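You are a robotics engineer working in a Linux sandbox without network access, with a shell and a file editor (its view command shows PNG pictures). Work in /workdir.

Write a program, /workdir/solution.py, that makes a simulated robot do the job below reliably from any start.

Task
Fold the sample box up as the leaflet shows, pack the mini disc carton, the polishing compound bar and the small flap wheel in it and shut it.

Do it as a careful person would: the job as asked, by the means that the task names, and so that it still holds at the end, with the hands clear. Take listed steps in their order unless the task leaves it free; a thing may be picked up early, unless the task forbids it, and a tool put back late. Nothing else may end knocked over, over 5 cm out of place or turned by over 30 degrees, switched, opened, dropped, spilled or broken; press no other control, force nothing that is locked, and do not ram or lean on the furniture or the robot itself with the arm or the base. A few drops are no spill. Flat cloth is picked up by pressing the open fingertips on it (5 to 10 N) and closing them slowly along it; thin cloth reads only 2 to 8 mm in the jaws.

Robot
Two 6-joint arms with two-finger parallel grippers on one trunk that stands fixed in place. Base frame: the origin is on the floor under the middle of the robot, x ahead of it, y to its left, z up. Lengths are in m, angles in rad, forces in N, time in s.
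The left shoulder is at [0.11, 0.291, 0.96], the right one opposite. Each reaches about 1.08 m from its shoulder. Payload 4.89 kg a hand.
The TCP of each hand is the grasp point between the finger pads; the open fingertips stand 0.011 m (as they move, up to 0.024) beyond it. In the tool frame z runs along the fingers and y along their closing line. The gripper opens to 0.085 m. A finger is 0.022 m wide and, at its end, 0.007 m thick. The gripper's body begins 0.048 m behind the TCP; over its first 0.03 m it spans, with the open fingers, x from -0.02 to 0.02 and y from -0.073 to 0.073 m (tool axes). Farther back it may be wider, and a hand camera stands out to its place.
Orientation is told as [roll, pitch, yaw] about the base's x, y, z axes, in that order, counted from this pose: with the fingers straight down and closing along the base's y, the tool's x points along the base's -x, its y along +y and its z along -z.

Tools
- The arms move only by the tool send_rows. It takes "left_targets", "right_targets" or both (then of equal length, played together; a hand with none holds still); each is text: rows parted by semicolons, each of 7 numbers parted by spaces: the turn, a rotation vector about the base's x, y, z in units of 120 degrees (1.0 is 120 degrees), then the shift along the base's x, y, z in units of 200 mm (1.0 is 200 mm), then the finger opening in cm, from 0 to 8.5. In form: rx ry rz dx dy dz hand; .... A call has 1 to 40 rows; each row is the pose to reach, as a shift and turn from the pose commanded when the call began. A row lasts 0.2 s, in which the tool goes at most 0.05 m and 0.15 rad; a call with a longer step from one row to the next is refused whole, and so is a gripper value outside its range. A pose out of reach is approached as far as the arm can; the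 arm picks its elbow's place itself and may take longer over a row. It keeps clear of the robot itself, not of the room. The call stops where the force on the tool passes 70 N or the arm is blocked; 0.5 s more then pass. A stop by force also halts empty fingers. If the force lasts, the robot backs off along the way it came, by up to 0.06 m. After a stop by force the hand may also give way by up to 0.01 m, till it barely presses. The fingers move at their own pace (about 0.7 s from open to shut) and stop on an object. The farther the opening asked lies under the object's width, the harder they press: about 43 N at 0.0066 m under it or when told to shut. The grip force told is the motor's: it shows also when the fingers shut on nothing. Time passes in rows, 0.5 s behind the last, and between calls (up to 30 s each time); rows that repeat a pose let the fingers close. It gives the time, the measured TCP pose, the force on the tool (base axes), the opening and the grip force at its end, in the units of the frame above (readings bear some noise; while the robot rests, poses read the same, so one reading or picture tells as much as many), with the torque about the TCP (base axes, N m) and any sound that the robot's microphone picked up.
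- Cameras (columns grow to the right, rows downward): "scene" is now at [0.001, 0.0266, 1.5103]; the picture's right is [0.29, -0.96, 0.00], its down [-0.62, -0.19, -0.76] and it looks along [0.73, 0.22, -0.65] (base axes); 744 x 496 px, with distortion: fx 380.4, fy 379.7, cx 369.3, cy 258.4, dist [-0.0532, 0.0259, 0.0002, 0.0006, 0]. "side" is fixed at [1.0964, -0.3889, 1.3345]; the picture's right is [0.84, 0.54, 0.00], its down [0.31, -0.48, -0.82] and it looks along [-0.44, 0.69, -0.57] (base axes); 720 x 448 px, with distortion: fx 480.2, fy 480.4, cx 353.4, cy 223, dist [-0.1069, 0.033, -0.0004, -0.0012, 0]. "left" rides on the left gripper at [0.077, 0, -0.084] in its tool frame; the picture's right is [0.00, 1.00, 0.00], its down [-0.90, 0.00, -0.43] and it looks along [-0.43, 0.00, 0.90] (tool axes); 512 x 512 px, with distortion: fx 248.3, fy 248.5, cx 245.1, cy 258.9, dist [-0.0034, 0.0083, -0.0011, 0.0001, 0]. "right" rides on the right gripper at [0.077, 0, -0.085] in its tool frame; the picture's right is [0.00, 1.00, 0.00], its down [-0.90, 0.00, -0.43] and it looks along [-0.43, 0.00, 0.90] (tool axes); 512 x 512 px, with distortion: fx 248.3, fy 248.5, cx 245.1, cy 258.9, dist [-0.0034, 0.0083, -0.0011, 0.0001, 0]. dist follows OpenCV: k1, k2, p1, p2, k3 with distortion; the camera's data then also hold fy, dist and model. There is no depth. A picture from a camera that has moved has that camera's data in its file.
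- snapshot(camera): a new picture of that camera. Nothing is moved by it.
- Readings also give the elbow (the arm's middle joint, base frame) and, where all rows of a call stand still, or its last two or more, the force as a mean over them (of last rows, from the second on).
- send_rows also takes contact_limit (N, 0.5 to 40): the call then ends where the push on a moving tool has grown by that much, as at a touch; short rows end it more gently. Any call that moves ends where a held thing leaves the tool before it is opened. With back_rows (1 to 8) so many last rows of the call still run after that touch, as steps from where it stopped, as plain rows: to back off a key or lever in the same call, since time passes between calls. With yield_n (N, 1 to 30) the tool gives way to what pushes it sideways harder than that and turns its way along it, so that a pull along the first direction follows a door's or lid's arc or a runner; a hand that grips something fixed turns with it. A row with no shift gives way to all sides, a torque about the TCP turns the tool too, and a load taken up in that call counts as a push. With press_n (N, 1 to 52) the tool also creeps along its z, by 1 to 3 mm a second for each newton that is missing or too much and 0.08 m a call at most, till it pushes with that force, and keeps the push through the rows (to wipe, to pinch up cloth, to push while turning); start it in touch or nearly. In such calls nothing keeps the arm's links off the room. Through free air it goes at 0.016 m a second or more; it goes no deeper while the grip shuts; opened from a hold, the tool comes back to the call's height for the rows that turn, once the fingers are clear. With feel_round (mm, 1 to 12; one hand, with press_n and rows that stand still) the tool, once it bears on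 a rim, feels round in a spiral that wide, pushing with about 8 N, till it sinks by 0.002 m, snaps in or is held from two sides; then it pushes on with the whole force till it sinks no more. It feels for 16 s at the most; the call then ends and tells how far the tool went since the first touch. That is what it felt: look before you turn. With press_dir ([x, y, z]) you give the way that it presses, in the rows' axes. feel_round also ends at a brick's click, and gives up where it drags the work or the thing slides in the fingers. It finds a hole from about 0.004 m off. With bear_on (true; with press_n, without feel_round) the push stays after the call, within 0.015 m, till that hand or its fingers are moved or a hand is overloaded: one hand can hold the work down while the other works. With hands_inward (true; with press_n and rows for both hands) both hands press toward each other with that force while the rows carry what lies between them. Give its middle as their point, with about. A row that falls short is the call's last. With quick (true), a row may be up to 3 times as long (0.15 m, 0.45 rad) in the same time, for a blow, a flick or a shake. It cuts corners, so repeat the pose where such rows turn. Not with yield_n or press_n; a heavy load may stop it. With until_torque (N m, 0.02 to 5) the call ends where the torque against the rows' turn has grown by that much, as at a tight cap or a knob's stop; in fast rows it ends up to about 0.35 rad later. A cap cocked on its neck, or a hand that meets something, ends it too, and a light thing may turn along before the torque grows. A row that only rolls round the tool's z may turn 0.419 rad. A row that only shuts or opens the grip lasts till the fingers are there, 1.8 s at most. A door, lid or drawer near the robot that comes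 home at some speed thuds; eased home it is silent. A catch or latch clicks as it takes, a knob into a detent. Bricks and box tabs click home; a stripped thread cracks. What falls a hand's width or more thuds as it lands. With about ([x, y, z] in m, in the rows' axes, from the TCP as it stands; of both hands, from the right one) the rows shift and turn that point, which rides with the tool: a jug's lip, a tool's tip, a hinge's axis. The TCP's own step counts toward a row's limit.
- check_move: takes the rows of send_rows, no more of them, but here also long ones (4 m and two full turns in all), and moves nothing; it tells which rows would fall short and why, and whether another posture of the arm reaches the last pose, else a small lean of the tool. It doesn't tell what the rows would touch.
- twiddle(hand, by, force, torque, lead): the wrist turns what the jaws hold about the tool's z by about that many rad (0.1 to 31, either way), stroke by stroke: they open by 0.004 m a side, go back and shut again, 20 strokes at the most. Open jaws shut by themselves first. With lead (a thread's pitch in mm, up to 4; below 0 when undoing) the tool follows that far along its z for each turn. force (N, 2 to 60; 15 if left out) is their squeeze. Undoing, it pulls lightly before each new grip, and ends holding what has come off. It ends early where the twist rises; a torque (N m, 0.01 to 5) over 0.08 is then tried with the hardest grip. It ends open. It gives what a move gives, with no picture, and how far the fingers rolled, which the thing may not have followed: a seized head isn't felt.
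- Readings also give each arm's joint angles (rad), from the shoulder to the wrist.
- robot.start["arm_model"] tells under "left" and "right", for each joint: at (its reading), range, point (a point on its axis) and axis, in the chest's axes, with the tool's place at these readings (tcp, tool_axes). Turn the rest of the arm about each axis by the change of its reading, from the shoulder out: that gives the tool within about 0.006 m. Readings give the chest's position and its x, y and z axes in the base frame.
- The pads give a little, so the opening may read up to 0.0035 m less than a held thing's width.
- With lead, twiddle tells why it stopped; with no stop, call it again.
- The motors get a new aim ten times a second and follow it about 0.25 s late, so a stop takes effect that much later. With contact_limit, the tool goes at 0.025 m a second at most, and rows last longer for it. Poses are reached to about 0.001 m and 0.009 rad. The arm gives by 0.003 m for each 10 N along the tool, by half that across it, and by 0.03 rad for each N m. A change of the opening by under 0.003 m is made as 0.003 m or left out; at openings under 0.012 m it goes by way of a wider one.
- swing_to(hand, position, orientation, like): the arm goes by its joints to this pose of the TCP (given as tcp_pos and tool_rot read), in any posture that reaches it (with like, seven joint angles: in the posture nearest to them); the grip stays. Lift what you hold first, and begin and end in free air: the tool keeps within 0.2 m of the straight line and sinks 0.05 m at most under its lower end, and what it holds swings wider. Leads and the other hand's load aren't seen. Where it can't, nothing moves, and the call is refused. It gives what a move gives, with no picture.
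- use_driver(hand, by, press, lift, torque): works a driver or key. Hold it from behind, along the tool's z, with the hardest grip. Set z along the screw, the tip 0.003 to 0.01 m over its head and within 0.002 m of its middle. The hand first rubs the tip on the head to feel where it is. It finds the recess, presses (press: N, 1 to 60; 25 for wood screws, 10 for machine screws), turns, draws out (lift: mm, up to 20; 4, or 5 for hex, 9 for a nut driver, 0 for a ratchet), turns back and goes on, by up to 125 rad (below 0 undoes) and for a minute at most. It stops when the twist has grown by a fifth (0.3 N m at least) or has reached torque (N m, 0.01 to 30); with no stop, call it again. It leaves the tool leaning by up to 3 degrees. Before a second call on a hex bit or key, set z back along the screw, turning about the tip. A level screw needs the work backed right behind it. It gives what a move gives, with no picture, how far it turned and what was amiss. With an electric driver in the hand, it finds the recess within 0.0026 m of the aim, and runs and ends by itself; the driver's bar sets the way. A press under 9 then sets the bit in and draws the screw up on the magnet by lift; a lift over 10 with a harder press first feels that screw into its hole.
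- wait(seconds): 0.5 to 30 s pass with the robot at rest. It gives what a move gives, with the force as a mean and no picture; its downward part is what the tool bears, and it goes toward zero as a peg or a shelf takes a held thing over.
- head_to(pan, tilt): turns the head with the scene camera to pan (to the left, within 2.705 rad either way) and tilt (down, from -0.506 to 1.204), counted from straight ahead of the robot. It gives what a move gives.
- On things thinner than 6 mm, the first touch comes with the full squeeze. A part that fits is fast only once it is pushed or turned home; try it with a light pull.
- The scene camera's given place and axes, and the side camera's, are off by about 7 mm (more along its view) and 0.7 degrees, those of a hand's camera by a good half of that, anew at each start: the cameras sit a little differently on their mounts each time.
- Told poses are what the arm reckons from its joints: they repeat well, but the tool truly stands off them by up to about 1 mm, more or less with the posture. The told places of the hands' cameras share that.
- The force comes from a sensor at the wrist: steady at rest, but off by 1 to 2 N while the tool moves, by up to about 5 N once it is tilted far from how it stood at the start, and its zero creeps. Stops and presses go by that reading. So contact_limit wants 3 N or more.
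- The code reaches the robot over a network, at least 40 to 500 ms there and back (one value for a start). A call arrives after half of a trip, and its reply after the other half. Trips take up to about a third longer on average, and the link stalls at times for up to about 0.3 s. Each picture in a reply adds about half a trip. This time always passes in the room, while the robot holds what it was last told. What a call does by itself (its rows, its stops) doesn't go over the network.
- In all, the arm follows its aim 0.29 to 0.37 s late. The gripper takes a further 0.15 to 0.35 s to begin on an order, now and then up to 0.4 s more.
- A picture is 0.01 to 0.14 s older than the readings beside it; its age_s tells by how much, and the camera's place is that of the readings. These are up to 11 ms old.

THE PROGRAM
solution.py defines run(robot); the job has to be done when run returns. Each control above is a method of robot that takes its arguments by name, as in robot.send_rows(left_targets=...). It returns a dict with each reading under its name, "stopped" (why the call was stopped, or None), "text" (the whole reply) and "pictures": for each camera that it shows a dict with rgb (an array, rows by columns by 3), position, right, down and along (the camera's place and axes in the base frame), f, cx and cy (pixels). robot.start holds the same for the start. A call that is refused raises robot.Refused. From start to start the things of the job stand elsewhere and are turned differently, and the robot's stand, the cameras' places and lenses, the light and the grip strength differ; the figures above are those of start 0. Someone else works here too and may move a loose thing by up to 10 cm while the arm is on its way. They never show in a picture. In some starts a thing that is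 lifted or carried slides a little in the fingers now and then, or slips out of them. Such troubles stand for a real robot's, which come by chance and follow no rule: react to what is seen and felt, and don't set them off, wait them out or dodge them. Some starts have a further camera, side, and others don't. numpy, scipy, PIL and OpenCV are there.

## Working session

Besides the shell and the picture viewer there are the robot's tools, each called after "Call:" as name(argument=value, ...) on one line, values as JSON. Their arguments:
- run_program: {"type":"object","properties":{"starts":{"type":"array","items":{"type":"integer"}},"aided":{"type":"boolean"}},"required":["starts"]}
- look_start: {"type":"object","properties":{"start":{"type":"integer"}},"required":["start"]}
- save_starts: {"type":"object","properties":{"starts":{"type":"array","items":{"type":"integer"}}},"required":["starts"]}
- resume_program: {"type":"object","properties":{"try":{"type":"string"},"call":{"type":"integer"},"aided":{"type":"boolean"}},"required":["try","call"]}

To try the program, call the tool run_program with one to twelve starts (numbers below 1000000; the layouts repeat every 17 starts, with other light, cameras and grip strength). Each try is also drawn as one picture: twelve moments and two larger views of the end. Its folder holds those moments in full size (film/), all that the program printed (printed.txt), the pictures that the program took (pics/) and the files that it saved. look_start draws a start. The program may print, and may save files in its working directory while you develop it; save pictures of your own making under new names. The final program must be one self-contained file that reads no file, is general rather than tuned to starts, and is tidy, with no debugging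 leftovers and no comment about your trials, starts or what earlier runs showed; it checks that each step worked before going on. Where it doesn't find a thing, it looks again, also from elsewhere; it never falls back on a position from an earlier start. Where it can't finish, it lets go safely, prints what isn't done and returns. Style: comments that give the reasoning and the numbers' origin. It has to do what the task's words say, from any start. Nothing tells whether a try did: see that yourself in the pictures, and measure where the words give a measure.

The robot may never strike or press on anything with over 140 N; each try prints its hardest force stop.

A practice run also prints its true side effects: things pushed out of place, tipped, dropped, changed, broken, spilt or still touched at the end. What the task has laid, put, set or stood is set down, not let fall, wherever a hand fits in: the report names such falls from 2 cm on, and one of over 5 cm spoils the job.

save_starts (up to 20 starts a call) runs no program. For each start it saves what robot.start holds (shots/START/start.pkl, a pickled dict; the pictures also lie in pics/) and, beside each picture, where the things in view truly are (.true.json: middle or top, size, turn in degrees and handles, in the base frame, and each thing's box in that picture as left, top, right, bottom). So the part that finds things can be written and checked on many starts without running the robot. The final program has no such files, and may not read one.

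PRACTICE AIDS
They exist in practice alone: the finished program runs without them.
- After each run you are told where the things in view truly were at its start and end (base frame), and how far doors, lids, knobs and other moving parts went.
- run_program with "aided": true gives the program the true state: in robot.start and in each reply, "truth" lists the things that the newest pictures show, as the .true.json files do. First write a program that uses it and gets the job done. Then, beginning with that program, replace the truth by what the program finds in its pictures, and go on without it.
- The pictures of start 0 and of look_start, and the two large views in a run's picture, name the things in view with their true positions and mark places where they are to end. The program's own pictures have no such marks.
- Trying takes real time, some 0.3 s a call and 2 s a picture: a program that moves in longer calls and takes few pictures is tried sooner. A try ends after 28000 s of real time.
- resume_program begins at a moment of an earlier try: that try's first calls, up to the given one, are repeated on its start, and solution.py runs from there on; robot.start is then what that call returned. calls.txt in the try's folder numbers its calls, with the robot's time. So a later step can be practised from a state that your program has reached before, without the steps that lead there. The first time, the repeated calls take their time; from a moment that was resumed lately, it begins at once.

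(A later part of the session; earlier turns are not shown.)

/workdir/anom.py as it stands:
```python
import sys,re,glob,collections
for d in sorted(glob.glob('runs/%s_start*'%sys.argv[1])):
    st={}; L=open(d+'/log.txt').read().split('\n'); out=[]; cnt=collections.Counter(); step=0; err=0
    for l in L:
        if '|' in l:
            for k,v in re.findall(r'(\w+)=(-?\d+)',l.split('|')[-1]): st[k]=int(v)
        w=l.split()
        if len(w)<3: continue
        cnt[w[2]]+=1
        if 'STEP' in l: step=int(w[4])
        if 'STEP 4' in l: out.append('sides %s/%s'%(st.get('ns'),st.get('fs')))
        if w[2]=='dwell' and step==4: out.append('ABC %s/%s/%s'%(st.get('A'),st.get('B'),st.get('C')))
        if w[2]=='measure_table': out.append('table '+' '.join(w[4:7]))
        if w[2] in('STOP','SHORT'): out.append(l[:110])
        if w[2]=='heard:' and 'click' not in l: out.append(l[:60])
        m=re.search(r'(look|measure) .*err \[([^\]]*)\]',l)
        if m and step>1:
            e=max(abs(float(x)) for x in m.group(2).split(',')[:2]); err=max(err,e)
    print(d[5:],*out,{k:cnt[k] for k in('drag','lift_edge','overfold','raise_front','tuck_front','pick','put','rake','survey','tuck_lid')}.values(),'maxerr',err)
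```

```bash
cd /workdir && python3 anom.py 083; grep -h "HIGH" runs/083_*/log.txt | cut -c1-200; for s in 418 466 435; do echo == $s; awk '/STEP 5/,/STEP 6/' runs/083_start$s/log.txt | cut -c1-170; done
```

```text
083_start413 table -0.4 0.625 0.55 sides 84/88 ABC 90/98/32 #347 830s STOP stopped in row 15 (right hand): the held thing left the tool; the commanded pose is now the mea dict_values([4, 6, 5, 1, 1, 4, 4, 0, 2, 1]) maxerr 3.0
083_start418 table 45.0 0.634 0.33 sides 83/89 ABC 90/98/28 dict_values([7, 6, 5, 1, 1, 4, 4, 0, 2, 1]) maxerr 6.3
083_start425 table 44.9 0.581 0.38 sides 84/88 ABC 90/98/32 dict_values([5, 6, 5, 1, 1, 3, 3, 0, 1, 1]) maxerr 3.5
083_start432 table 45.0 0.576 0.30 sides 84/88 ABC 90/98/30 dict_values([4, 6, 5, 1, 1, 5, 3, 2, 1, 1]) maxerr 3.3
083_start435 table 44.7 0.626 0.34 sides 84/88 ABC 90/98/26 dict_values([7, 6, 5, 1, 1, 3, 3, 0, 1, 1]) maxerr 5.0
083_start442 table 45.0 0.572 0.39 sides 84/88 ABC 90/98/31 dict_values([4, 6, 5, 1, 1, 3, 3, 0, 1, 1]) maxerr 2.5
083_start449 table 44.8 0.574 0.30 sides 84/88 ABC 90/98/30 dict_values([3, 6, 5, 1, 1, 5, 3, 2, 1, 1]) maxerr 2.6
083_start452 table 44.9 0.626 0.34 sides 84/88 ABC 90/98/25 dict_values([4, 6, 5, 1, 1, 3, 3, 0, 1, 1]) maxerr 4.4
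083_start459 table 44.7 0.579 0.39 sides 85/88 ABC 90/98/24 dict_values([4, 6, 5, 1, 1, 3, 3, 0, 1, 1]) maxerr 4.7
083_start466 table 44.9 0.578 0.30 sides 83/88 ABC 90/98/31 dict_values([5, 6, 5, 1, 1, 5, 3, 2, 1, 1]) maxerr 4.1
083_start469 table 44.6 0.630 0.34 sides 86/86 ABC 90/98/27 dict_values([4, 6, 5, 1, 1, 3, 3, 0, 1, 1]) maxerr 5.2
083_start486 table 45.0 0.617 0.35 sides 85/89 ABC 90/98/25 dict_values([5, 6, 5, 1, 1, 3, 3, 0, 1, 1]) maxerr 2.7
== 418
#218 465s == STEP 5 fold_wings
#220 466s look left ->   err [-1.5, 0.8, -1.0] -0.2 y2.2 | B=91 C=89 
#222 471s touch left -> -0.0002975  err [-1.5, 0.8, -1.0] -0.2 y2.2 |  
#223 474s hold l(17, 285) ->  z-2.3 err [-1.5, 0.8, -1.0] -0.2 y2.2 |  
#225 478s look right ->   err [-1.7, -2.8, -1.0] 0.0 y2.2 |  
#230 488s lift_edge right 42 10 8 ->  F [[1.0, -0.0, 43.0], [0.0, -0.0, -1.0]] err [-6.5, -3.1, -1.0] -0.5 y2.7 | nw=20 
#233 502s   dwell [[9.0, 4.0, 47.0], [-4.0, 0.0, 4.0]] err [-20.6, -3.8, -1.0] -2.4 y4.6 | nw=162
#235 506s overfold right 42 167 ->  F [[9.0, 4.0, 46.0], [1.0, -0.0, 0.0]] err [-20.6, -3.7, -1.0] -2.5 y4.7 | nw=97 
#237 507s measure right near wing -> 94.5  err [-2.3, -2.3, -1.0] -0.3 y4.7 |  
#242 519s look right ->   err [0.6, 2.9, -1.0] -0.1 y5.0 |  
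#245 525s overview ->   err [4.0, -2.4, -1.0] -0.1 y5.2 |  
#247 527s look left ->   err [-0.8, 0.4, -1.0] -0.1 y5.0 |  
#249 532s touch left 0.0039 -> -0.0001  err [-0.8, 0.4, -1.0] -0.1 y5.0 |  
#251 537s touch right 0.0039 -> 0.0005653  err [-0.7, 0.5, -1.0] -0.4 y5.3 |  
#256 547s drag ->   err [-15.2, -1.0, -1.0] -3.3 y2.7 |  
#258 549s overview ->   err [5.3, -1.6, -1.0] -0.0 y2.6 |  
#260 552s look left ->   err [-0.5, 0.8, -1.0] -0.1 y2.7 |  
#262 556s touch left 0.0039 -> 0.0001  err [-0.6, 0.7, -1.0] -0.1 y2.7 |  
#264 561s touch right 0.0039 -> 0.0004171  err [-0.5, 0.9, -1.0] -0.1 y2.7 |  
#269 570s drag ->   err [-11.0, 0.5, -1.0] -2.7 y2.4 |  
#271 573s overview ->   err [5.8, -1.6, -1.0] 0.1 y2.4 |  
#273 575s look left ->   err [-0.3, 1.0, -1.0] -0.1 y2.4 |  
#275 580s touch left 0.0039 -> 0.0001  err [-0.3, 1.0, -1.0] -0.1 y2.4 |  
#277 585s touch right 0.0039 -> 0.0005171  err [-0.6, 0.9, -1.0] 0.1 y2.2 |  
#282 594s drag ->   err [-9.6, 0.1, -1.0] -2.6 y2.3 |  
#284 596s overview ->   err [5.9, -1.6, -1.0] 0.1 y2.2 |  
#286 599s look left ->   err [-0.3, 0.5, -1.0] -0.1 y2.3 |  
#288 603s touch left 0.0039 -> 0.0001  err [-0.3, 0.5, -1.0] -0.0 y2.2 |  
#290 609s touch right 0.0039 -> 0.0008171  err [-0.3, 0.5, -1.0] -0.1 y2.2 |  
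#295 618s drag ->   err [-7.5, 0.7, -1.0] -2.3 y2.0 |  
#297 620s overview ->   err [6.4, -1.2, -1.0] 0.2 y2.0 |  
#300 627s look right ->   err [1.2, 3.7, -1.0] 0.0 y2.0 |  
#302 631s touch right -> 0.000147  err [1.2, 3.7, -1.0] 0.0 y2.0 |  
#303 634s hold r(-10, 200) ->  z-1.2 err [1.1, 3.8, -1.0] 0.0 y2.0 |  cpu2.7
#305 637s look left ->   err [1.2, 0.7, -1.0] 0.0 y2.1 |  
#310 647s lift_edge left 42 16 2 ->  F [[1.0, 0.0, 0.0], [-9.0, -2.0, 36.0]] err [1.0, 0.6, -1.0] -0.0 y2.1 | fw=22 
#313 661s   dwell [[3.0, 1.0, 3.0], [-9.0, -2.0, 36.0]] err [1.1, 0.5, -1.0] -0.0 y2.1 | fw=166
#315 665s overfold left 42 167 ->  F [[1.0, 0.0, 0.0], [-7.0, -2.0, 35.0]] err [0.9, 0.6, -1.0] -0.1 y2.2 | fw=99 
#317 666s measure left far wing -> 97.5  err [-0.6, 0.5, -1.0] 0.1 y2.2 |  
#319 671s look left ->   err [-0.1, 2.2, -1.0] 0.0 y2.2 |  
#324 680s lift_edge left 42.5 16 2 ->  F [[1.0, 0.0, 0.0], [-7.0, -3.0, 35.0]] err [0.7, 2.6, -1.0] 0.4 y1.8 | flap=22 
#327 694s   dwell [[1.0, 3.0, -0.0], [-5.0, -5.0, 35.0]] err [2.3, 5.2, -1.0] 1.1 y1.1 | flap=111
#329 697s overfold left 42.5 122 ->  F [[1.0, -0.0, -0.0], [-4.0, -5.0, 35.0]] err [2.3, 5.2, -1.0] 1.1 y1.1 | flap=65 
#331 699s measure left flap -> 66  err [-0.1, 2.4, -1.0] -0.1 y1.1 |  
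#333 705s == STEP 6 pack
== 466
#232 549s == STEP 5 fold_wings
#234 551s look left ->   err [0.5, 1.8, -1.2] -0.1 y0.8 | B=91 C=88 
#236 556s touch left -> -0.0003975  err [0.5, 1.8, -1.2] -0.1 y0.8 |  
#237 559s hold l(17, 285) ->  z-2.3 err [0.5, 1.8, -1.2] -0.1 y0.8 |  
#239 563s look right ->   err [1.5, 0.4, -1.2] 0.2 y0.8 |  
#244 574s lift_edge right 42 10 8 ->  F [[-1.0, 1.0, 44.0], [1.0, 2.0, -1.0]] err [-6.1, -0.8, -1.2] -0.6 y1.5 | nw=20 
#247 589s   dwell [[8.0, 4.0, 47.0], [-4.0, 1.0, 4.0]] err [-18.8, -1.5, -1.2] -2.2 y3.2 | nw=163
#249 594s overfold right 42 167 ->  F [[7.0, 4.0, 47.0], [1.0, 1.0, -1.0]] err [-18.8, -1.6, -1.2] -2.3 y3.2 | nw=97 
#251 595s measure right near wing -> 96  err [1.1, 0.3, -1.2] -0.1 y3.2 |  
#256 608s look right ->   err [2.5, -0.4, -1.2] 0.1 y3.5 |  
#259 614s overview ->   err [2.5, 4.1, -1.2] -0.0 y3.5 |  
#261 617s look left ->   err [0.6, 1.7, -1.2] -0.1 y3.5 |  
#263 621s touch left 0.0039 -> 0.0002  err [0.7, 1.7, -1.2] -0.1 y3.5 |  
#265 627s touch right 0.0039 -> -8.293e-05  err [0.7, 1.8, -1.2] -0.2 y3.6 |  
#270 637s drag ->   err [-12.3, 2.9, -1.2] -2.8 y2.4 |  
#272 640s overview ->   err [3.2, 4.7, -1.2] -0.2 y2.3 |  
#274 643s look left ->   err [1.0, 2.0, -1.2] -0.1 y2.4 |  
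#276 648s touch left 0.0039 -> 0  err [1.0, 1.9, -1.2] -0.1 y2.4 |  
#278 653s touch right 0.0039 -> -8.293e-05  err [1.0, 2.2, -1.2] -0.1 y2.4 |  
#283 663s drag ->   err [-9.0, 2.0, -1.2] -2.4 y2.2 |  
#285 666s overview ->   err [3.3, 5.3, -1.2] -0.2 y2.2 |  
#287 668s look left ->   err [1.5, 1.6, -1.2] 0.0 y2.2 |  
#289 673s touch left 0.0039 -> 0.0001  err [1.3, 1.7, -1.2] -0.0 y2.2 |  
#291 679s touch right 0.0039 -> -0.0001829  err [1.4, 1.9, -1.2] -0.1 y2.3 |  
#296 689s drag ->   err [-7.5, 2.2, -1.2] -2.4 y2.1 |  
#298 692s overview ->   err [3.3, 5.6, -1.2] -0.2 y2.2 |  
#301 698s look right ->   err [2.4, -0.5, -1.2] 0.1 y2.2 |  
#303 703s touch right -> -0.000553  err [2.4, -0.5, -1.2] 0.1 y2.2 |  
#304 706s hold r(-10, 200) ->  z-1.8 err [2.4, -0.5, -1.2] 0.1 y2.2 |  
#306 709s look left ->   err [3.2, 1.6, -1.2] 0.0 y2.2 |  
#311 720s lift_edge left 42 16 2 ->  F [[-1.0, 0.0, -1.0], [-8.0, -1.0, 35.0]] err [3.1, 1.5, -1.2] 0.1 y2.2 | fw=22 
#314 734s   dwell [[2.0, 0.0, 4.0], [-8.0, -0.0, 34.0]] err [2.7, 1.3, -1.2] -0.1 y2.3 | fw=168
#316 738s overfold left 42 167 ->  F [[-0.0, -0.0, -0.0], [-7.0, -0.0, 34.0]] err [2.5, 1.2, -1.2] -0.1 y2.3 | fw=100 
#318 740s measure left far wing -> 97.5  err [2.1, 1.6, -1.2] 0.3 y2.3 |  
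#320 745s look left ->   err [0.8, 3.3, -1.2] 0.0 y2.3 |  
#325 755s lift_edge left 42.5 16 2 ->  F [[-1.0, 0.0, -0.0], [-6.0, -2.0, 34.0]] err [1.3, 4.2, -1.2] 0.3 y2.1 | flap=22 
#328 769s   dwell [[-1.0, 3.0, -0.0], [-5.0, -5.0, 34.0]] err [3.0, 6.5, -1.2] 1.0 y1.4 | flap=111
#330 773s overfold left 42.5 122 ->  F [[-1.0, 0.0, -0.0], [-4.0, -5.0, 34.0]] err [3.0, 6.5, -1.2] 1.0 y1.4 | flap=64 
#332 774s measure left flap -> 66  err [1.1, 3.8, -1.2] -0.2 y1.4 |  
#334 781s == STEP 6 pack
== 435
#228 499s == STEP 5 fold_wings
#230 501s look left ->   err [-2.9, -0.9, -0.9] -0.5 y2.6 | B=90 C=89 
#232 505s touch left -> -0.0004975  err [-2.9, -0.9, -0.9] -0.5 y2.6 |  
#233 508s hold l(17, 285) ->  z-2.4 err [-2.9, -0.9, -0.9] -0.5 y2.6 |  
#235 512s look right ->   err [-3.9, -1.9, -0.9] -0.2 y2.6 |  
#240 523s lift_edge right 42 10 8 ->  F [[-1.0, 0.0, 44.0], [-1.0, -1.0, 2.0]] err [-9.4, -1.8, -0.9] -0.8 y3.1 | nw=20 
#243 537s   dwell [[5.0, 2.0, 46.0], [-4.0, 1.0, 5.0]] err [-20.1, -2.5, -0.9] -2.2 y4.5 | nw=158
#245 541s overfold right 42 167 ->  F [[4.0, 3.0, 47.0], [-1.0, -0.0, 1.0]] err [-20.1, -2.5, -0.9] -2.2 y4.5 | nw=94 
#247 542s measure right near wing -> 93  err [-5.0, -1.5, -0.9] -0.7 y4.5 |  
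#252 555s look right ->   err [-1.2, 3.9, -0.9] -0.5 y4.8 |  
#255 561s overview ->   err [1.3, -1.8, -0.9] -0.2 y4.7 |  
#257 564s look left ->   err [-1.6, -0.7, -0.9] -0.4 y4.7 |  
#259 568s touch left 0.0039 -> 0  err [-1.8, -0.7, -0.9] -0.4 y4.8 |  
#261 574s touch right 0.0039 -> -0.0004347  err [-1.6, -0.6, -0.9] -0.3 y4.7 |  
#266 584s drag ->   err [-16.2, -0.4, -0.9] -3.5 y3.0 |  
#268 586s overview ->   err [1.4, -1.6, -0.9] -0.1 y3.0 |  
#270 588s look left ->   err [-1.5, -0.8, -0.9] -0.3 y3.0 |  
#272 593s touch left 0.0039 -> 0.0001  err [-1.5, -0.8, -0.9] -0.3 y3.0 |  
#274 599s touch right 0.0039 -> -0.0006829  err [-1.9, -0.6, -0.9] -0.4 y3.1 |  
#279 608s drag ->   err [-12.8, -0.3, -0.9] -3.1 y2.7 |  
#281 611s overview ->   err [1.5, -2.2, -0.9] 0.0 y2.8 |  
#283 613s look left ->   err [-1.5, -1.0, -0.9] -0.3 y2.8 |  
#285 618s touch left 0.0039 -> 0  err [-1.5, -1.0, -0.9] -0.3 y2.8 |  
#287 623s touch right 0.0039 -> -0.0007829  err [-1.7, -1.3, -0.9] -0.3 y2.8 |  
#292 633s drag ->   err [-11.0, -0.5, -0.9] -2.9 y2.6 |  
#294 636s overview ->   err [1.4, -1.8, -0.9] -0.1 y2.6 |  
#297 642s look right ->   err [-1.1, 3.8, -0.9] -0.3 y2.5 |  
#299 647s touch right -> -0.001253  err [-1.2, 3.7, -0.9] -0.3 y2.6 |  
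#300 650s hold r(-10, 200) ->  z-2.4 err [-1.3, 3.6, -0.9] -0.3 y2.6 |  
#302 652s look left ->   err [-1.0, -0.2, -0.9] -0.2 y2.6 |  
#307 663s lift_edge left 42 16 2 ->  F [[-0.0, 0.0, 0.0], [-11.0, -3.0, 35.0]] err [-1.0, -0.2, -0.9] -0.2 y2.6 | fw=21 
#310 678s   dwell [[2.0, -0.0, 3.0], [-11.0, -2.0, 35.0]] err [-1.2, -0.5, -0.9] -0.5 y2.9 | fw=167
#312 682s overfold left 42 167 ->  F [[0.0, 1.0, 0.0], [-10.0, -2.0, 35.0]] err [-1.5, -0.5, -0.9] -0.5 y2.9 | fw=100 
#314 683s measure left far wing -> 99  err [-3.1, -0.3, -0.9] -0.3 y2.8 |  
#316 688s look left ->   err [-3.9, 0.4, -0.9] -0.4 y2.8 |  
#321 698s lift_edge left 42.5 16 2 ->  F [[-0.0, -1.0, 1.0], [-8.0, -3.0, 35.0]] err [-3.6, 1.1, -0.9] -0.1 y2.5 | flap=22 
#324 711s   dwell [[1.0, 4.0, 1.0], [-7.0, -7.0, 34.0]] err [-1.7, 3.7, -0.9] 0.7 y1.7 | flap=114
#326 715s overfold left 42.5 122 ->  F [[0.0, 1.0, 0.0], [-6.0, -7.0, 34.0]] err [-1.8, 3.6, -0.9] 0.7 y1.7 | flap=67 
#328 716s measure left flap -> 67.5  err [-3.7, 0.3, -0.9] -0.4 y1.7 |  
#330 723s == STEP 6 pack
```

```bash
cd /workdir && ls && wc -l src/*.py && diff -r src keep/src_081; grep -n "lies_well\|bring_to_edge\|def hold" src/*.py
```

```text
__pycache__
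a2.py
anom.py
aud.py
build.py
cam.py
crop.py
dbg.py
dev.py
dry.py
dry2.py
e1.py
exp.py
expo.py
final.py
fold.py
geo.py
keep
kin.py
lay.py
lib.py
montage.py
old_final.py
opt.py
opt2.py
opt3.py
opt4.py
pics
pv.py
reg.py
runs
shots
solution.py
src
stages.py
start0
sub.py
t1.py
t2.py
t3.py
t4.py
t404.py
t406.py
t_lid.py
tfb.py
tidy1.py
tidy2.py
tidy3.py
tint.py
tint2.py
tint3.py
tl.py
tm.py
ts.py
ts2.py
ts3.py
ts4.py
ts5.py
tt.py
tt2.py
tv.py
tview.py
v
  169 src/a_base.py
  285 src/b_view.py
   83 src/c_items.py
  146 src/d_arms.py
  580 src/e_job.py
  330 src/f_pack.py
 1593 total
diff -r src/e_job.py keep/src_081/e_job.py
116d115
<         """Whether the finger is on its spot and still presses; a stop by force ends the push."""
118d116
<                 and self.arms.force(hold.hand)[2] > hold.force / 2
src/e_job.py:121:    def hold(self, hold):
src/e_job.py:129:        if not self.seen and (self.lost or not self.lies_well(2.5)):
src/e_job.py:130:            self.bring_to_edge()
src/e_job.py:274:    def lies_well(self, slack):
src/e_job.py:323:    def bring_to_edge(self):
src/e_job.py:327:            if self.lies_well(1 + max(attempt - 2, 0) / 4) and self.box.level_spread < 0.001:
src/e_job.py:337:            self.bring_to_edge()
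src/f_pack.py:103:    def holds(self, hand, sample):
```

```bash
cd /workdir && cat src/a_base.py src/d_arms.py
```

```text
"""Fold the sample box, pack the three samples and shut the lid.

Shut fingertips fold the card while the other hand pins it to the table.  A model of
the blank is fitted to the hand cameras' pictures before every fold (where is the box?)
and after it (did the panel stay up?).

Box frame, in mm: origin on the table under the middle of the base, X away from the
table's near edge, Y toward the lid, Z up.  Panel angles are in degrees, 0 being flat.
"""
import itertools
from collections import namedtuple

import cv2
import numpy as np
from scipy.spatial.transform import Rotation

LEFT, RIGHT = 'left', 'right'
OTHER = {LEFT: RIGHT, RIGHT: LEFT}
UP = np.array([0.0, 0.0, 1.0])


class GiveUp(Exception):
    """A step could not be done, even on repeating it."""


def vec(*values):
    return np.array(values, float)


def unit(v):
    return v / np.linalg.norm(v, axis=-1, keepdims=True)


def sin(degrees):
    return np.sin(np.radians(degrees))


def cos(degrees):
    return np.cos(np.radians(degrees))


def turn(axis, degrees):
    return Rotation.from_rotvec(np.radians(degrees) * np.asarray(axis, float)).as_matrix()


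def heading(v):
    return np.degrees(np.arctan2(v[1], v[0]))


def wrap(degrees, period=360):
    return (degrees + period / 2) % period - period / 2


# ---------------------------------------------------------------- the blank

CARD = 2.7        # thickness; the hinges lie in the middle of the card
BACK_Y = 86.5     # the back hinge; the front hinge lies opposite

Panel = namedtuple('Panel', 'parent hinge outward outline')


def make_panels():
    """The cutting pattern as measured on the flat blank; parents come first."""
    def panel(parent, hinge, outward, outline):
        corners = np.array(outline, float)
        if cv2.contourArea(corners.astype(np.float32), True) < 0:
            corners = corners[::-1]
        return Panel(parent, vec(*hinge, CARD / 2), vec(*outward, 0), corners)

    def strip(half0, y0, half1, y1):
        return [(-half0, y0), (half0, y0), (half1, y1), (-half1, y1)]

    panels = {
        'base': panel(None, (0, 0), (0, 0), strip(91.5, -86.5, 91.5, 86.5)),
        'front wall': panel('base', (0, -86.5), (0, -1), strip(92.5, -86.5, 92.5, -137.7)),
        'wall top': panel('front wall', (0, -137.7), (0, -1), strip(89, -137.7, 89, -144.3)),
        'inner wall': panel('wall top', (0, -144.3), (0, -1), strip(88.5, -144.3, 85, -194.5)),
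        'back wall': panel('base', (0, 86.5), (0, 1), strip(92, 86.5, 92, 137.7)),
        'lid': panel('back wall', (0, 137.7), (0, 1), strip(88, 137.7, 88, 300.5)),
        'flap': panel('lid', (0, 300.5), (0, 1), strip(82, 300.5, 70, 343)),
    }
    wing = [(87, 143), (97, 146), (107, 154), (116, 165), (123, 177), (129, 191),
            (129, 277), (87, 293)]
    for s, name in ((-1, 'near'), (1, 'far')):
        panels[name + ' side'] = panel(
            'base', (s * 91.5, 0), (s, 0),
            [(s * 91.5, -83), (s * 143, -83), (s * 143, 83), (s * 91.5, 83)])
        for t, end, tip in ((-1, 'front', 143), (1, 'back', 141)):
            ear = [(94.5, 83), (141, 83), (141, tip - 20), (131, tip), (94.5, tip)]
            panels['%s %s ear' % (name, end)] = panel(
                name + ' side', (0, t * 83), (0, t), [(s * x, t * y) for x, y in ear])
        panels[name + ' wing'] = panel('lid', (s * 87, 0), (s, 0), [(s * x, y) for x, y in wing])
    return panels


PANELS = make_panels()
HINGES = [name for name in PANELS if name != 'base']


def lineage(name):
    """The panel and all panels between it and the base."""
    return [] if name == 'base' else [name] + lineage(PANELS[name].parent)


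def rim_points(corners, spacing=4.0):
    """Points along a counterclockwise outline, off its corners, and their outward normals."""
    points, normals = [], []
    for a, b in zip(corners, np.roll(corners, -1, 0)):
        count = max(1, int(np.linalg.norm(b - a) / spacing) - 1)
        along = unit(b - a)
        points += [a + (b - a) * (k + 1) / (count + 1) for k in range(count)]
        normals += [(along[1], -along[0], 0)] * count
    return np.c_[points, np.full(len(points), CARD / 2)], np.array(normals)


RIMS = {name: rim_points(panel.outline) for name, panel in PANELS.items()}


class Box:
    """What is known of the box: its place and every hinge's angle, each with a spread."""

    def __init__(self, centre, yaw):
        self.centre, self.yaw = vec(*centre), yaw
        self.angle = dict.fromkeys(HINGES, 0.0)
        self.spread = dict.fromkeys(HINGES, 0.1)
        self.level_spread = 0.006    # of the table's height (m), until a finger has felt it

    def copy(self):
        other = Box(self.centre, self.yaw)
        other.angle, other.spread = dict(self.angle), dict(self.spread)
        other.level_spread = self.level_spread
        return other

    def expect(self, name, angle, spread):
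        self.angle[name], self.spread[name] = float(angle), spread

    @property
    def axes(self):
        return turn(UP, self.yaw)

    def world(self, points):
        return self.centre + np.asarray(points, float) @ self.axes.T / 1000

    def local(self, points):
        return (np.asarray(points, float) - self.centre) @ self.axes * 1000

    def frames(self):
        """For each panel the turn and shift that take the flat pattern to the box frame."""
        frames = {'base': (np.eye(3), np.zeros(3))}
        for name in HINGES:
            panel = PANELS[name]
            rot, shift = frames[panel.parent]
            fold = turn(np.cross(panel.outward, UP), self.angle[name])
            frames[name] = rot @ fold, rot @ (panel.hinge - fold @ panel.hinge) + shift
        return frames

    def first_hit(self, eye, targets):
        """Share of the way from eye to each target at which card is met (inf: never)."""
        nearest = np.full(len(targets), np.inf)
        for name, (rot, shift) in self.frames().items():
            start, way = (eye - shift) @ rot, (targets - eye) @ rot
            share = (CARD / 2 - start[2]) / np.where(abs(way[:, 2]) < 1e-6, 1e-6, way[:, 2])
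            spot = start[:2] + way[:, :2] * share[:, None]
            corners = PANELS[name].outline
            sides = unit(np.roll(corners, -1, 0) - corners)
            inward = np.c_[-sides[:, 1], sides[:, 0]]
            inside = (spot @ inward.T - (corners * inward).sum(1)).min(1) > 0
            nearest = np.where(inside & (share > 0), np.minimum(nearest, share), nearest)
        return nearest


# ---------------------------------------------------------------- the arms

Pose = namedtuple('Pose', 'place axes grip')    # TCP (m), tool axes as columns, opening (m)
DOWN = np.diag([-1.0, 1.0, -1.0])               # the tool's axes at zero roll, pitch and yaw
SHOULDER = {LEFT: vec(0.06, 0.42, 0.96), RIGHT: vec(0.06, -0.42, 0.96)}   # from the arm model
TIP_HALF = 6.5    # half the thickness of the shut fingers at their tips, mm; they are 22 wide
TIP_CORNERS = vec(*((x, y, 0) for x in (-11, 11) for y in (-TIP_HALF, TIP_HALF)))
BULGE = 12.5      # half the thickness of the shut fingers just above their tips, mm
MOST_ROWS = 40    # that one call of send_rows takes


def attitude(camera, lean_x=0, lean_y=0):
    """Tool axes with the camera toward that heading and the wrist leaning along X and Y."""
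    wrist = unit(vec(np.tan(np.radians(lean_x)), np.tan(np.radians(lean_y)), 1))
    axis = np.cross(UP, wrist)
    lean = turn(axis / max(np.linalg.norm(axis), 1e-9), np.degrees(np.arccos(wrist[2])))
    return lean @ turn(UP, camera - 180) @ DOWN


def finger_length(grip):
    """How far the tips stand beyond the TCP: the fingers swing on links of 57.5 mm."""
    return np.sqrt(0.0575 ** 2 - (grip / 2 - 0.0055) ** 2) - 0.033


def spare_reach(hand, pose):
    """How much farther (m) the arm could stretch at this pose, and its last joint's angle.

    The link lengths are those of the arm model: upper arm and forearm together 0.8172,
    the wrist 0.1333 to the side and 0.0997 down, and 0.242 from there to the TCP.
    """
    along = pose.axes[:, 2]
    wrist = pose.place - 0.242 * along - SHOULDER[hand]
    aside = np.arcsin(min(1.0, 0.1333 / np.hypot(wrist[0], wrist[1])))
    swing = heading(wrist) + np.degrees(aside) * (1 if hand == LEFT else -1)
    link = unit(np.cross(along, vec(-sin(swing), cos(swing), 0)))
    forearm_end = wrist - 0.0997 * link
    stretch = np.hypot(forearm_end @ vec(cos(swing), sin(swing), 0), forearm_end[2])
    roll = np.arctan2(-pose.axes[:, 0] @ np.cross(along, link), -pose.axes[:, 0] @ link)
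    return 0.8172 - stretch, roll


def reachable(hand, *poses):
    """With 12 mm of stretch and some of the last joint's 3.05 rad to spare, and not so
    close to the shoulder (0.205 m) that the arm would meet itself."""
    return all(0.012 < spare < 0.6 and abs(roll) < 2.75
               for spare, roll in (spare_reach(hand, pose) for pose in poses))


def shifted(pose, by):
    return pose._replace(place=pose.place + by)


def drawn_in(hand, pose):
    """For poses that need not be exact: moved toward the shoulder until they are in reach."""
    while spare_reach(hand, pose)[0] < 0.015:
        pose = shifted(pose, 0.01 * unit(SHOULDER[hand] - pose.place))
    return pose


class Arms:
    """Absolute poses on top of send_rows, whose rows count from the last commanded pose."""

    def __init__(self, robot):
        self.robot, self.state = robot, robot.start
        self.aim = {hand: Pose(None, None, min(0.085, self.opening(hand))) for hand in OTHER}
        self.settle(LEFT, RIGHT)

    def settle(self, *hands):
        """Count on from the measured pose.  Done under load, this keeps the load."""
        for hand in hands:
            axes = Rotation.from_euler('xyz', self.state[hand + '_tool_rot']).as_matrix() @ DOWN
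            self.aim[hand] = Pose(vec(*self.state[hand + '_tcp_pos']), axes, self.aim[hand].grip)

    def opening(self, hand):
        return self.state[hand + '_grip_width']

    def force(self, hand):
        return vec(*self.state[hand + '_contact_force'])

    def tip(self, hand):
        pose = self.aim[hand]
        return pose.place + pose.axes[:, 2] * finger_length(pose.grip)

    def wait(self, seconds):
        self.state = self.robot.wait(seconds=seconds)

    def between(self, start, poses, step):
        """Rows through the poses, at most step (m) and 0.13 rad (of 0.15 allowed) apart."""
        rows = []
        for end in poses:
            way = end.place - start.place
            swing = Rotation.from_matrix(end.axes @ start.axes.T).as_rotvec()
            count = int(max(np.linalg.norm(way) / step, np.linalg.norm(swing) / 0.13)) + 1
            for k in range(1, count + 1):
                axes = Rotation.from_rotvec(swing * k / count).as_matrix() @ start.axes
                rows.append(Pose(start.place + way * k / count, axes, end.grip))
            start = end
        return rows

    def row_text(self, hand, pose):
        start = self.aim[hand]
        swing = Rotation.from_matrix(pose.axes @ start.axes.T).as_rotvec() / np.radians(120)
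        shift = (pose.place - start.place) / 0.2
        return ' '.join('%.5f' % v for v in (*swing, *shift, pose.grip * 100))

    def move(self, paths, step=0.04, **options):
        """Take each hand through its poses; False if the move was stopped or fell short."""
        rows = {hand: self.between(self.aim[hand], poses, step) for hand, poses in paths.items()}
        count = max(len(own) for own in rows.values())
        rows = {hand: own + own[-1:] * (count - len(own)) for hand, own in rows.items()}
        for first in range(0, count, MOST_ROWS):
            parts = {hand: own[first:first + MOST_ROWS] for hand, own in rows.items()}
            targets = {hand + '_targets': '; '.join(self.row_text(hand, pose) for pose in part)
                       for hand, part in parts.items()}
            self.state = self.robot.send_rows(**targets, **options)
            self.aim.update({hand: part[-1] for hand, part in parts.items()})
            if self.state['stopped'] or any('out of reach' in key for key in self.state):
                # After a stop, the rows of both hands count from where they are.
                self.settle(LEFT, RIGHT)
                return False
        return True

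    def go(self, hand, *poses, step=0.04, **options):
        return self.move({hand: poses}, step, **options)

    def press(self, hands, force, direction, **options):
        """Creep along direction for two seconds until the hands push with that force."""
        self.move({hand: [self.aim[hand]] * 10 for hand in hands}, press_n=force,
                  press_dir=[float(v) for v in direction], **options)
        self.settle(*hands)

    def feel(self, hand, pose, expected, force=5):
        """Go down to pose until something bears the tool; False if nothing does.

        The force reading is noisy in motion, so a stop above the expected TCP height
        counts only if the force is still there at rest.
        """
        for _ in range(4):
            before = self.force(hand)[2]
            if self.go(hand, pose, step=0.002, contact_limit=force):
                return False
            if self.aim[hand].place[2] < expected or self.force(hand)[2] - before > force / 2:
                break
        return True
```

```bash
cd /workdir && sed -n 1,400p src/e_job.py
```

```text
# ---------------------------------------------------------------- the job

BENCH = 0.74      # a usual bench height; only the first guess, until pictures and touch tell
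CLEAR = 140       # fingertips travel this high (mm), above every standing wall
INSET = 0.088     # the base's middle this far from the table's edge lets the near panels overhang
SETTING = 8       # seconds in which a crease that is held bent takes most of its set
OFF_CARD = BULGE + 1.9    # from the middle of the pushing tip to the middle of the card, mm

# A flat panel's fold.  spots and attitudes give, for the lift and for the overfold, the
# place along the hinge and the hand's attitude; they keep the hand off the other hand and
# off the standing panels.  The lift pushes on the panel's edge with push (N), the tip up
# to depth (mm) below the table's top where the edge overhangs.  A crease springs back to
# 0.6 of the angle it was held at, so a panel that is to stand at 90 degrees has to be held
# at 150; over is larger still by what the arm gives.  least is what the next steps need.
Fold = namedtuple('Fold', 'name hand width spots attitudes depth push over aim least')
NEAR_SIDE = Fold('near side', RIGHT, 51.5, (10, 10), ((270, -15, 0), (270, -15, 0)),
                 depth=5, push=12, over=162, aim=90, least=85)
FAR_SIDE = Fold('far side', LEFT, 51.5, (5, 25), ((90, 0, 0), (90, 5, 12)),
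                depth=2, push=16, over=158, aim=90, least=85)
# The wings lean in a little, so that they will come down inside the sides.
NEAR_WING = Fold('near wing', RIGHT, 42, (205, 205), ((270, -19, -17), (270, -19, -17)),
                 depth=8, push=10, over=167, aim=97, least=91)
FAR_WING = Fold('far wing', LEFT, 42, (235, 235), ((90, 0, 0), (90, 5, 12)),
                depth=2, push=16, over=167, aim=98, least=91)
# The flap is left leaning out, so that it will press on the inner wall and hold the lid.
# It is worked 25 mm beyond its middle, which leaves the left arm room before its shoulder.
FLAP = Fold('flap', LEFT, 42.5, (25, 25), ((180, 0, 0), (180, 0, 10)),
            depth=2, push=16, over=122, aim=69, least=58)

# Where the other hand pins the card: it leans away from the fold and from the working hand.
# Friction on the table (0.35) and on the tip (0.6) must together outdo the working push,
# so the force (N) is about twice that push.
Hold = namedtuple('Hold', 'hand point attitude force')
BEHIND_FRONT = Hold(LEFT, (0, 68, CARD), (180, 0, 35), 50)
ON_WALL_TOP = Hold(RIGHT, (0, -91, 45), (270, -15, -32), 25)

Grasp = namedtuple('Grasp', 'hand pose lean')


class Job:
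    def __init__(self, robot):
        self.robot, self.arms = robot, Arms(robot)
        self.mounts = {LEFT: np.zeros(6), RIGHT: np.zeros(6)}    # corrections of the hand cameras
        self.tints = {}       # camera -> the table's colour, once seen beside much card
        self.seen = {}        # sample -> where it was last found
        self.box = self.table = None
        self.held = None      # the Hold that now pins the card
        self.lost = False     # whether the last picture failed to match the box

    # ---- poses in the box frame

    def tip(self, point, axes, grip=0.0):
        """The pose that puts the middle of the fingertips at this point."""
        axes = self.box.axes @ axes
        return Pose(self.box.world(point) - axes[:, 2] * finger_length(grip), axes, grip)

    def corner(self, point, axes, side=0):
        """The shut tip's lowest corner at the point's height, its end toward side * Y at its Y."""
        corners = TIP_CORNERS @ axes.T
        offset = vec(0, side * (side * corners[:, 1]).max(), corners[:, 2].min())
        return self.tip(vec(*point) - offset, axes)

    def ball(self, point, axes):
        """The shut tip taken as a ball, for pushes whose direction keeps changing."""
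        return self.tip(point + axes[:, 2] * BULGE, axes)

    def where(self, hand):
        return self.box.local(self.arms.tip(hand))

    # ---- moves

    def rise(self, hand, height=CLEAR):
        """Go straight up.  In free air the measured pose is again the commanded one."""
        if self.held and self.held.hand == hand:
            self.held = None
        gap = height - self.where(hand)[2]
        if gap > 20:
            self.arms.go(hand, shifted(self.arms.aim[hand], UP * gap / 1000))
            self.arms.settle(hand)

    def route(self, hand, pose):
        """Over the top to the pose, ending at rest so that a picture can follow."""
        self.rise(hand)
        low = CLEAR - self.box.local(pose.place + pose.axes[:, 2] * finger_length(pose.grip))[2]
        return [shifted(pose, UP * max(low, 0) / 1000), pose, pose]

    def travel(self, hand, pose):
        return self.arms.go(hand, *self.route(hand, pose))

    def stand_by(self, *hands):
        spots = {LEFT: self.tip((-20, 270, 200), attitude(135, 0, 10)),
                 RIGHT: self.tip((-110, -250, 200), attitude(210, -15, -10))}
        self.arms.move({hand: self.route(hand, drawn_in(hand, spots[hand])) for hand in hands})

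    def park(self, *hands):
        """Out of the other arm's way, in front of the hand's own shoulder."""
        square = turn(UP, self.table.yaw)
        spots = {hand: Pose(SHOULDER[hand] + square @ vec(0.42, 0.04 if hand == LEFT else 0, 0.03),
                            square @ DOWN, 0.0) for hand in hands}
        self.arms.move({hand: self.route(hand, spots[hand]) for hand in hands})

    def touch(self, hand, pose, doubt=0.004):
        """Set the tip down where pose has it touch; returns how much higher (m) it stopped."""
        self.travel(hand, shifted(pose, UP * (doubt + 0.006)))
        self.arms.feel(hand, shifted(pose, -UP * (doubt + 0.003)), pose.place[2] - doubt + 0.0055)
        return self.arms.aim[hand].place[2] - pose.place[2]

    def sight(self, hand, point, axes):
        """Hover over a point of the box and look, for the box may have been moved meanwhile."""
        self.travel(hand, self.corner((point[0], point[1], CLEAR), axes))
        self.look(hand)

    def pinned(self, hold):
        """Whether the finger is on its spot and still presses; a stop by force ends the push."""
        return (self.held is hold and not self.lost
                and self.arms.force(hold.hand)[2] > hold.force / 2
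                and np.linalg.norm((self.where(hold.hand) - hold.point)[:2]) < 25)

    def hold(self, hold):
        if self.pinned(hold):
            return
        if self.held is hold:
            self.stand_by(OTHER[hold.hand])
        axes = attitude(*hold.attitude)
        self.sight(hold.hand, hold.point, axes)
        # Once packing has begun, the samples leave no room for a dragging finger.
        if not self.seen and (self.lost or not self.lies_well(2.5)):
            self.bring_to_edge()
            self.sight(hold.hand, hold.point, axes)
        elif self.lost:
            self.stand_by(RIGHT)
            self.overview()
            self.stand_by(LEFT)
        self.touch(hold.hand, self.corner(hold.point, axes))
        self.arms.press([hold.hand], hold.force, -UP, bear_on=True)
        self.held = hold

    def approach(self, hold, point, axes):
        """Pin the box, and look at it with the working hand over the point."""
        for _ in range(3):
            self.hold(hold)
            self.sight(OTHER[hold.hand], point, axes)
            if self.pinned(hold):
                return
        raise GiveUp('the box does not stay under the holding finger')

    # ---- looking

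    def picture(self, camera):
        picture = self.robot.snapshot(camera=camera)['pictures'][camera]
        view = View(camera, picture, self.tints.get(camera))
        if min(view.card.mean(), view.table.mean()) > 0.05:
            self.tints.setdefault(camera, view.tint)
        view.remount(self.mounts.get(camera, np.zeros(6)))
        return view

    def look(self, hand):
        """Bring the box's place up to date from this hand's camera."""
        view = self.picture(hand)
        box, agree = fit_box([view], self.box)
        if agree < 0.7:
            moved = search_box(view, self.box, 0.13, self.box.yaw + np.arange(-32, 33, 4))[0]
            box, agree = max((box, agree), fit_box([view], moved), key=lambda fit: fit[1])
        self.lost = agree < 0.5
        if not self.lost:
            self.box = box
        return view

    def measure(self, hand, name, lowest=0):
        """The panel's angle as this hand's camera sees it; lowest if it is not made out."""
        angle, score = read_angle(self.look(hand), self.box, name, np.arange(lowest, 120, 1.5))
        self.box.expect(name, *((angle, 2) if score > 0.15 else (lowest, 10)))
        return self.box.angle[name]

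    def find_blank(self):
        """Find the table and the blank with the head, turning it if they are not in view."""
        pan, tilt = self.robot.start['head pan, tilt']
        for look_aside in (0, 0, -0.5, 0.5):
            view = self.picture('scene')
            table = find_table(view, BENCH)
            if table:
                guess = Box(turn(UP, table.yaw) @ vec(table.edge + 0.25, 0, BENCH), 0)
                box, score = search_box(view, guess, 0.7, np.arange(0, 360, 6))
                if score > 0.65:
                    self.box, self.table = fit_box([view], box)[0], table
                    return
            # The arms may hide the blank, so they are spread before the next look, and the
            # table's colour is judged afresh.
            self.tints.clear()
            spread = {hand: SHOULDER[hand] * vec(1, 1.4, 1) + vec(0.4, 0, 0.1) for hand in OTHER}
            self.arms.move({hand: [Pose(place, DOWN, 0.0)] for hand, place in spread.items()})
            self.robot.head_to(pan=pan + look_aside, tilt=tilt)
        raise GiveUp('the flat box was not found')

    def overview(self):
        """Look at the whole box with the left hand's camera, wherever it has got to."""
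        for height in (200, 300):
            square = turn(UP, self.table.yaw - self.box.yaw)
            above = self.tip(vec(0, 75, height) + square @ vec(30, 0, 0), square @ attitude(180))
            self.travel(LEFT, drawn_in(LEFT, above))
            view = self.picture(LEFT)
            box, score = search_box(view, self.box, 0.15, self.box.yaw + np.arange(-40, 41, 4))
            box, agree = fit_box([view], box, {LEFT: self.mounts[LEFT]})
            if agree > 0.7:
                self.box, self.lost = box, False
                return
        raise GiveUp('the box was lost from view')

    def measure_table(self):
        """The head sees the table's edge only to 2 or 3 cm, so look at it from straight above."""
        axes = turn(UP, self.table.yaw)
        above = self.work_place() + axes @ vec(0, 0.2, 0.3)
        self.travel(LEFT, drawn_in(LEFT, Pose(above, axes @ attitude(180), 0.0)))
        view = self.picture(LEFT)
        along = (above @ axes)[1] + np.arange(-0.4, 0.4, 0.01)
        depth = self.table.edge + np.arange(-0.06, 0.08, 0.001)
        level = np.full((len(along), len(depth)), self.box.centre[2])
        pixels = view.project(np.stack([*np.meshgrid(depth, along), level], -1) @ axes.T)
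        green, card = (view.read(image, pixels) > 0.5 for image in (view.table, view.card))
        # Counted from the outside, each line across the edge turns green where the top begins.
        first = green.argmax(1)
        outside = np.arange(len(depth)) < first[:, None] - 3
        good = ((first > 8) & (green.sum(1) > 15) & view.shows(pixels).all(1)
                & ((card & outside).sum(1) < 2))
        if good.sum() > 12:
            points = np.c_[depth[first[good]], along[good]].astype(np.float32)
            dx, dy, x, y = cv2.fitLine(points, cv2.DIST_WELSCH, 0.003, 1e-4, 1e-4).ravel()
            skew = float(np.degrees(np.arctan(-dx / dy)))
            if abs(skew) < 4:
                left_end = along[(green | card).sum(1) > 15].max() - x * sin(skew)
                self.table = Table(self.table.yaw + skew, x * cos(skew) + y * sin(skew), left_end)

    def calibrate(self):
        """Fit the hand cameras' mounts on the flat blank.

        A mount's error turns with the hand while the blank stays, so views from three
        headings of each hand tell the two apart.
        """
        views = []
        for hand, spots in (
                (LEFT, (((30, 75, 200), (180, 0, 0)), ((0, 20, 220), (90, 0, 15)),
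                        ((-20, 110, 220), (260, -10, 0)))),
                (RIGHT, (((-70, 20, 200), (180, -20, 0)), ((-60, 40, 200), (270, -20, -15)),
                         ((-60, -20, 200), (110, -22, 0))))):
            for point, angles in spots:
                self.travel(hand, drawn_in(hand, self.tip(point, attitude(*angles))))
                views.append(self.picture(hand))
            self.stand_by(hand)
        mounts = dict(self.mounts)
        box, agree = fit_box(views, self.box, mounts, (14, 14, 10, 7, 4, 3, 3))
        if agree > 0.75:
            self.box, self.mounts = box, mounts
        return agree > 0.75

    # ---- bringing the blank to the table's edge

    def work_place(self):
        """The spot at the edge that suits both arms, with the flap still on the table."""
        axes = turn(UP, self.table.yaw)
        left, right = SHOULDER[LEFT] @ axes, SHOULDER[RIGHT] @ axes
        # The right arm works on the box up to 0.945 m ahead of its shoulder and 0.97 m from it.
        # The left one is cramped within 0.55 m.  The holding fingers need 0.06 m of table.
        depth = self.table.edge + np.clip(right[0] + 0.945 - self.table.edge, 0.06, INSET)

        def aside(shoulder, distance):
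            return np.sqrt(max(distance ** 2 - (depth - shoulder[0]) ** 2, 0.15 ** 2))

        along = min(right[1] + aside(right, 0.97), left[1] - aside(left, 0.55), 0.13,
                    self.table.left_end - 0.37)
        return axes @ vec(depth, along, self.box.centre[2])

    def lies_well(self, slack):
        miss = (self.work_place() - self.box.centre) @ turn(UP, self.table.yaw) / slack
        return (abs(miss[0]) < 0.008 and -0.01 < miss[1] < 0.03
                and abs(wrap(self.table.yaw - self.box.yaw)) < 2.5 * slack)

    def drag(self):
        """Slide the blank with a fingertip on each end; with one, if the right cannot reach."""
        square = turn(UP, self.table.yaw - self.box.yaw)

        def grip_at(hand, point, camera, leans, lean_y):
            for lean in leans:
                axes = square @ attitude(camera, lean, lean_y)
                pose = self.corner(point, axes)
                if reachable(hand, pose, shifted(pose, UP * CLEAR / 1000)):
                    return {hand: (point, axes)}
            return {}

        on_base = (-40, -60, CARD) if self.box.angle['near side'] < 30 else (-10, -20, CARD)
        grips = grip_at(RIGHT, on_base, 190, range(-15, -36, -5), -10)
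        left_spot = (0, 230, CARD) if grips else (0, 40, CARD)     # on the lid, or in the middle
        grips = {**grip_at(LEFT, left_spot, 150, range(5, -36, -5), 10), **grips}
        if LEFT not in grips:
            raise GiveUp('the box lies out of reach')
        self.sight(LEFT, *grips[LEFT])
        for hand, grip in grips.items():
            higher = self.touch(hand, self.corner(*grip), 3 * self.box.level_spread + 0.003)
            if self.box.level_spread > 0.001:
                self.box.centre[2] += higher
                self.box.level_spread = 0.0003
        # The card lags the fingers by a tenth or more, and by 3 mm as the arms give.
        start, axes = self.box, turn(UP, self.table.yaw)
        miss = (self.work_place() - start.centre) @ axes
        way = axes @ (miss + np.clip(miss * 0.12 + 0.003 * unit(miss), -0.012, 0.02))
        swing = wrap(self.table.yaw - start.yaw) * 1.12 * (RIGHT in grips)
        # The fingertips grip the card better than the table does, so it follows them.
        self.arms.press(list(grips), 15, -UP)
        spots = {hand: self.where(hand) for hand in grips}
        count = int(max(np.linalg.norm(way) / 0.012, abs(swing) / 1.7)) + 1
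        paths, self.box = {hand: [] for hand in grips}, start.copy()
        for k in range(1, count + 1):
            self.box.centre = start.centre + way * k / count
            self.box.yaw = start.yaw + swing * k / count
            for hand in grips:
                by = self.box.world(spots[hand]) - self.arms.tip(hand)
                paths[hand].append(shifted(self.arms.aim[hand], by))
        self.arms.move(paths, press_n=15, press_dir=[0, 0, -1])
        self.arms.settle(*grips)
        self.stand_by(*grips)

    def bring_to_edge(self):
        self.stand_by(RIGHT)
        for attempt in range(8):
            self.overview()
            if self.lies_well(1 + max(attempt - 2, 0) / 4) and self.box.level_spread < 0.001:
                return self.stand_by(LEFT)
            self.drag()
        raise GiveUp('the box could not be laid along the table\'s edge')

    def place_blank(self):
        self.park(RIGHT)
        self.overview()
        self.measure_table()
        for _ in range(2):
            self.bring_to_edge()
            if self.calibrate():
                return
        raise GiveUp('the blank does not match its cutting pattern')

    # ---- sides, wings and flap

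    @staticmethod
    def fold_axes(fold, phase):
        """The point on the hinge at which the finger works, the way out, and the attitude."""
        panel = PANELS[fold.name]
        along = vec(abs(panel.outward[1]), abs(panel.outward[0]), 0)
        hinge = panel.hinge + along * fold.spots[phase]
        return hinge, panel.outward, attitude(*fold.attitudes[phase])

    def lift_edge(self, hand, hinge, outward, axes, width, push, depth=2):
        """Push on a flat panel's edge and carry it up by friction, to 50 degrees.

        The tip stands on the table or, where the panel overhangs it, that much deeper.
        """
        def at(r, z):
            return self.tip(vec(hinge[0], hinge[1], z) + outward * (r + TIP_HALF), axes)

        self.arms.go(hand, at(width + 8, 12))
        on_table = self.corner((0, 0, 0), axes).place[2] + 0.0012
        self.arms.feel(hand, at(width + 8, -depth), on_table, force=4)
        low = self.where(hand)[2]
        self.arms.press([hand], push, -self.box.axes @ outward)
        pressed_in = width - ((self.where(hand) - hinge) @ outward - TIP_HALF)
        # The arc shrinks a little so that the push lasts; done quickly, the edge does not creep.
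        arc = [at((width - a / 25) * cos(a) - pressed_in, low + (width - 3 - a / 25) * sin(a))
               for a in range(10, 51, 10)]
        self.arms.go(hand, *arc)
        top = width * sin(50) + 2
        self.arms.go(hand, at(width * cos(50) + 14, top), at(width + 12, top), step=0.025)
        self.arms.settle(hand)

    def overfold(self, hand, hinge, outward, axes, width, end):
        """Push a raised panel over to the angle end, and hold it there while the crease sets."""
        def at(a, radius=width - 9):
            point = (hinge + (outward * cos(a) + UP * sin(a)) * radius
                     + (outward * sin(a) - UP * cos(a)) * OFF_CARD)
            point[2] = max(point[2], BULGE + 2 + 11 * abs(axes[2, 0]))    # 2 mm over the table
            return self.ball(point, axes)

        self.arms.go(hand, at(15, width + 13))
        if self.arms.go(hand, *(at(a) for a in [*np.arange(30, end, 8), end]), step=0.012):
            self.arms.wait(SETTING)
            # The finger goes back with the panel, so that it does not snap out from under it.
            self.arms.go(hand, *(at(a) for a in np.arange(end, 0.5 * end - 5, -10)), step=0.015)
        self.rise(hand)

    def fold_up(self, fold, hold):
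        hand, name, over = fold.hand, fold.name, fold.over
        hinge, outward, axes = self.fold_axes(fold, 0)
        for _ in range(4):
            self.approach(hold, hinge + outward * (fold.width + 12), axes)
            if self.box.angle[name] < 30:
                self.lift_edge(hand, hinge, outward, axes, fold.width, fold.push, fold.depth)
            else:
                self.arms.go(hand, self.tip(hinge + outward * (fold.width + 12) + UP * 40, axes))
            self.overfold(hand, *self.fold_axes(fold, 1), fold.width, over)
            self.travel(hand, self.tip(hinge + outward * (fold.width - 10) + UP * 130, axes))
            self.box.expect(name, fold.aim, 4)
```

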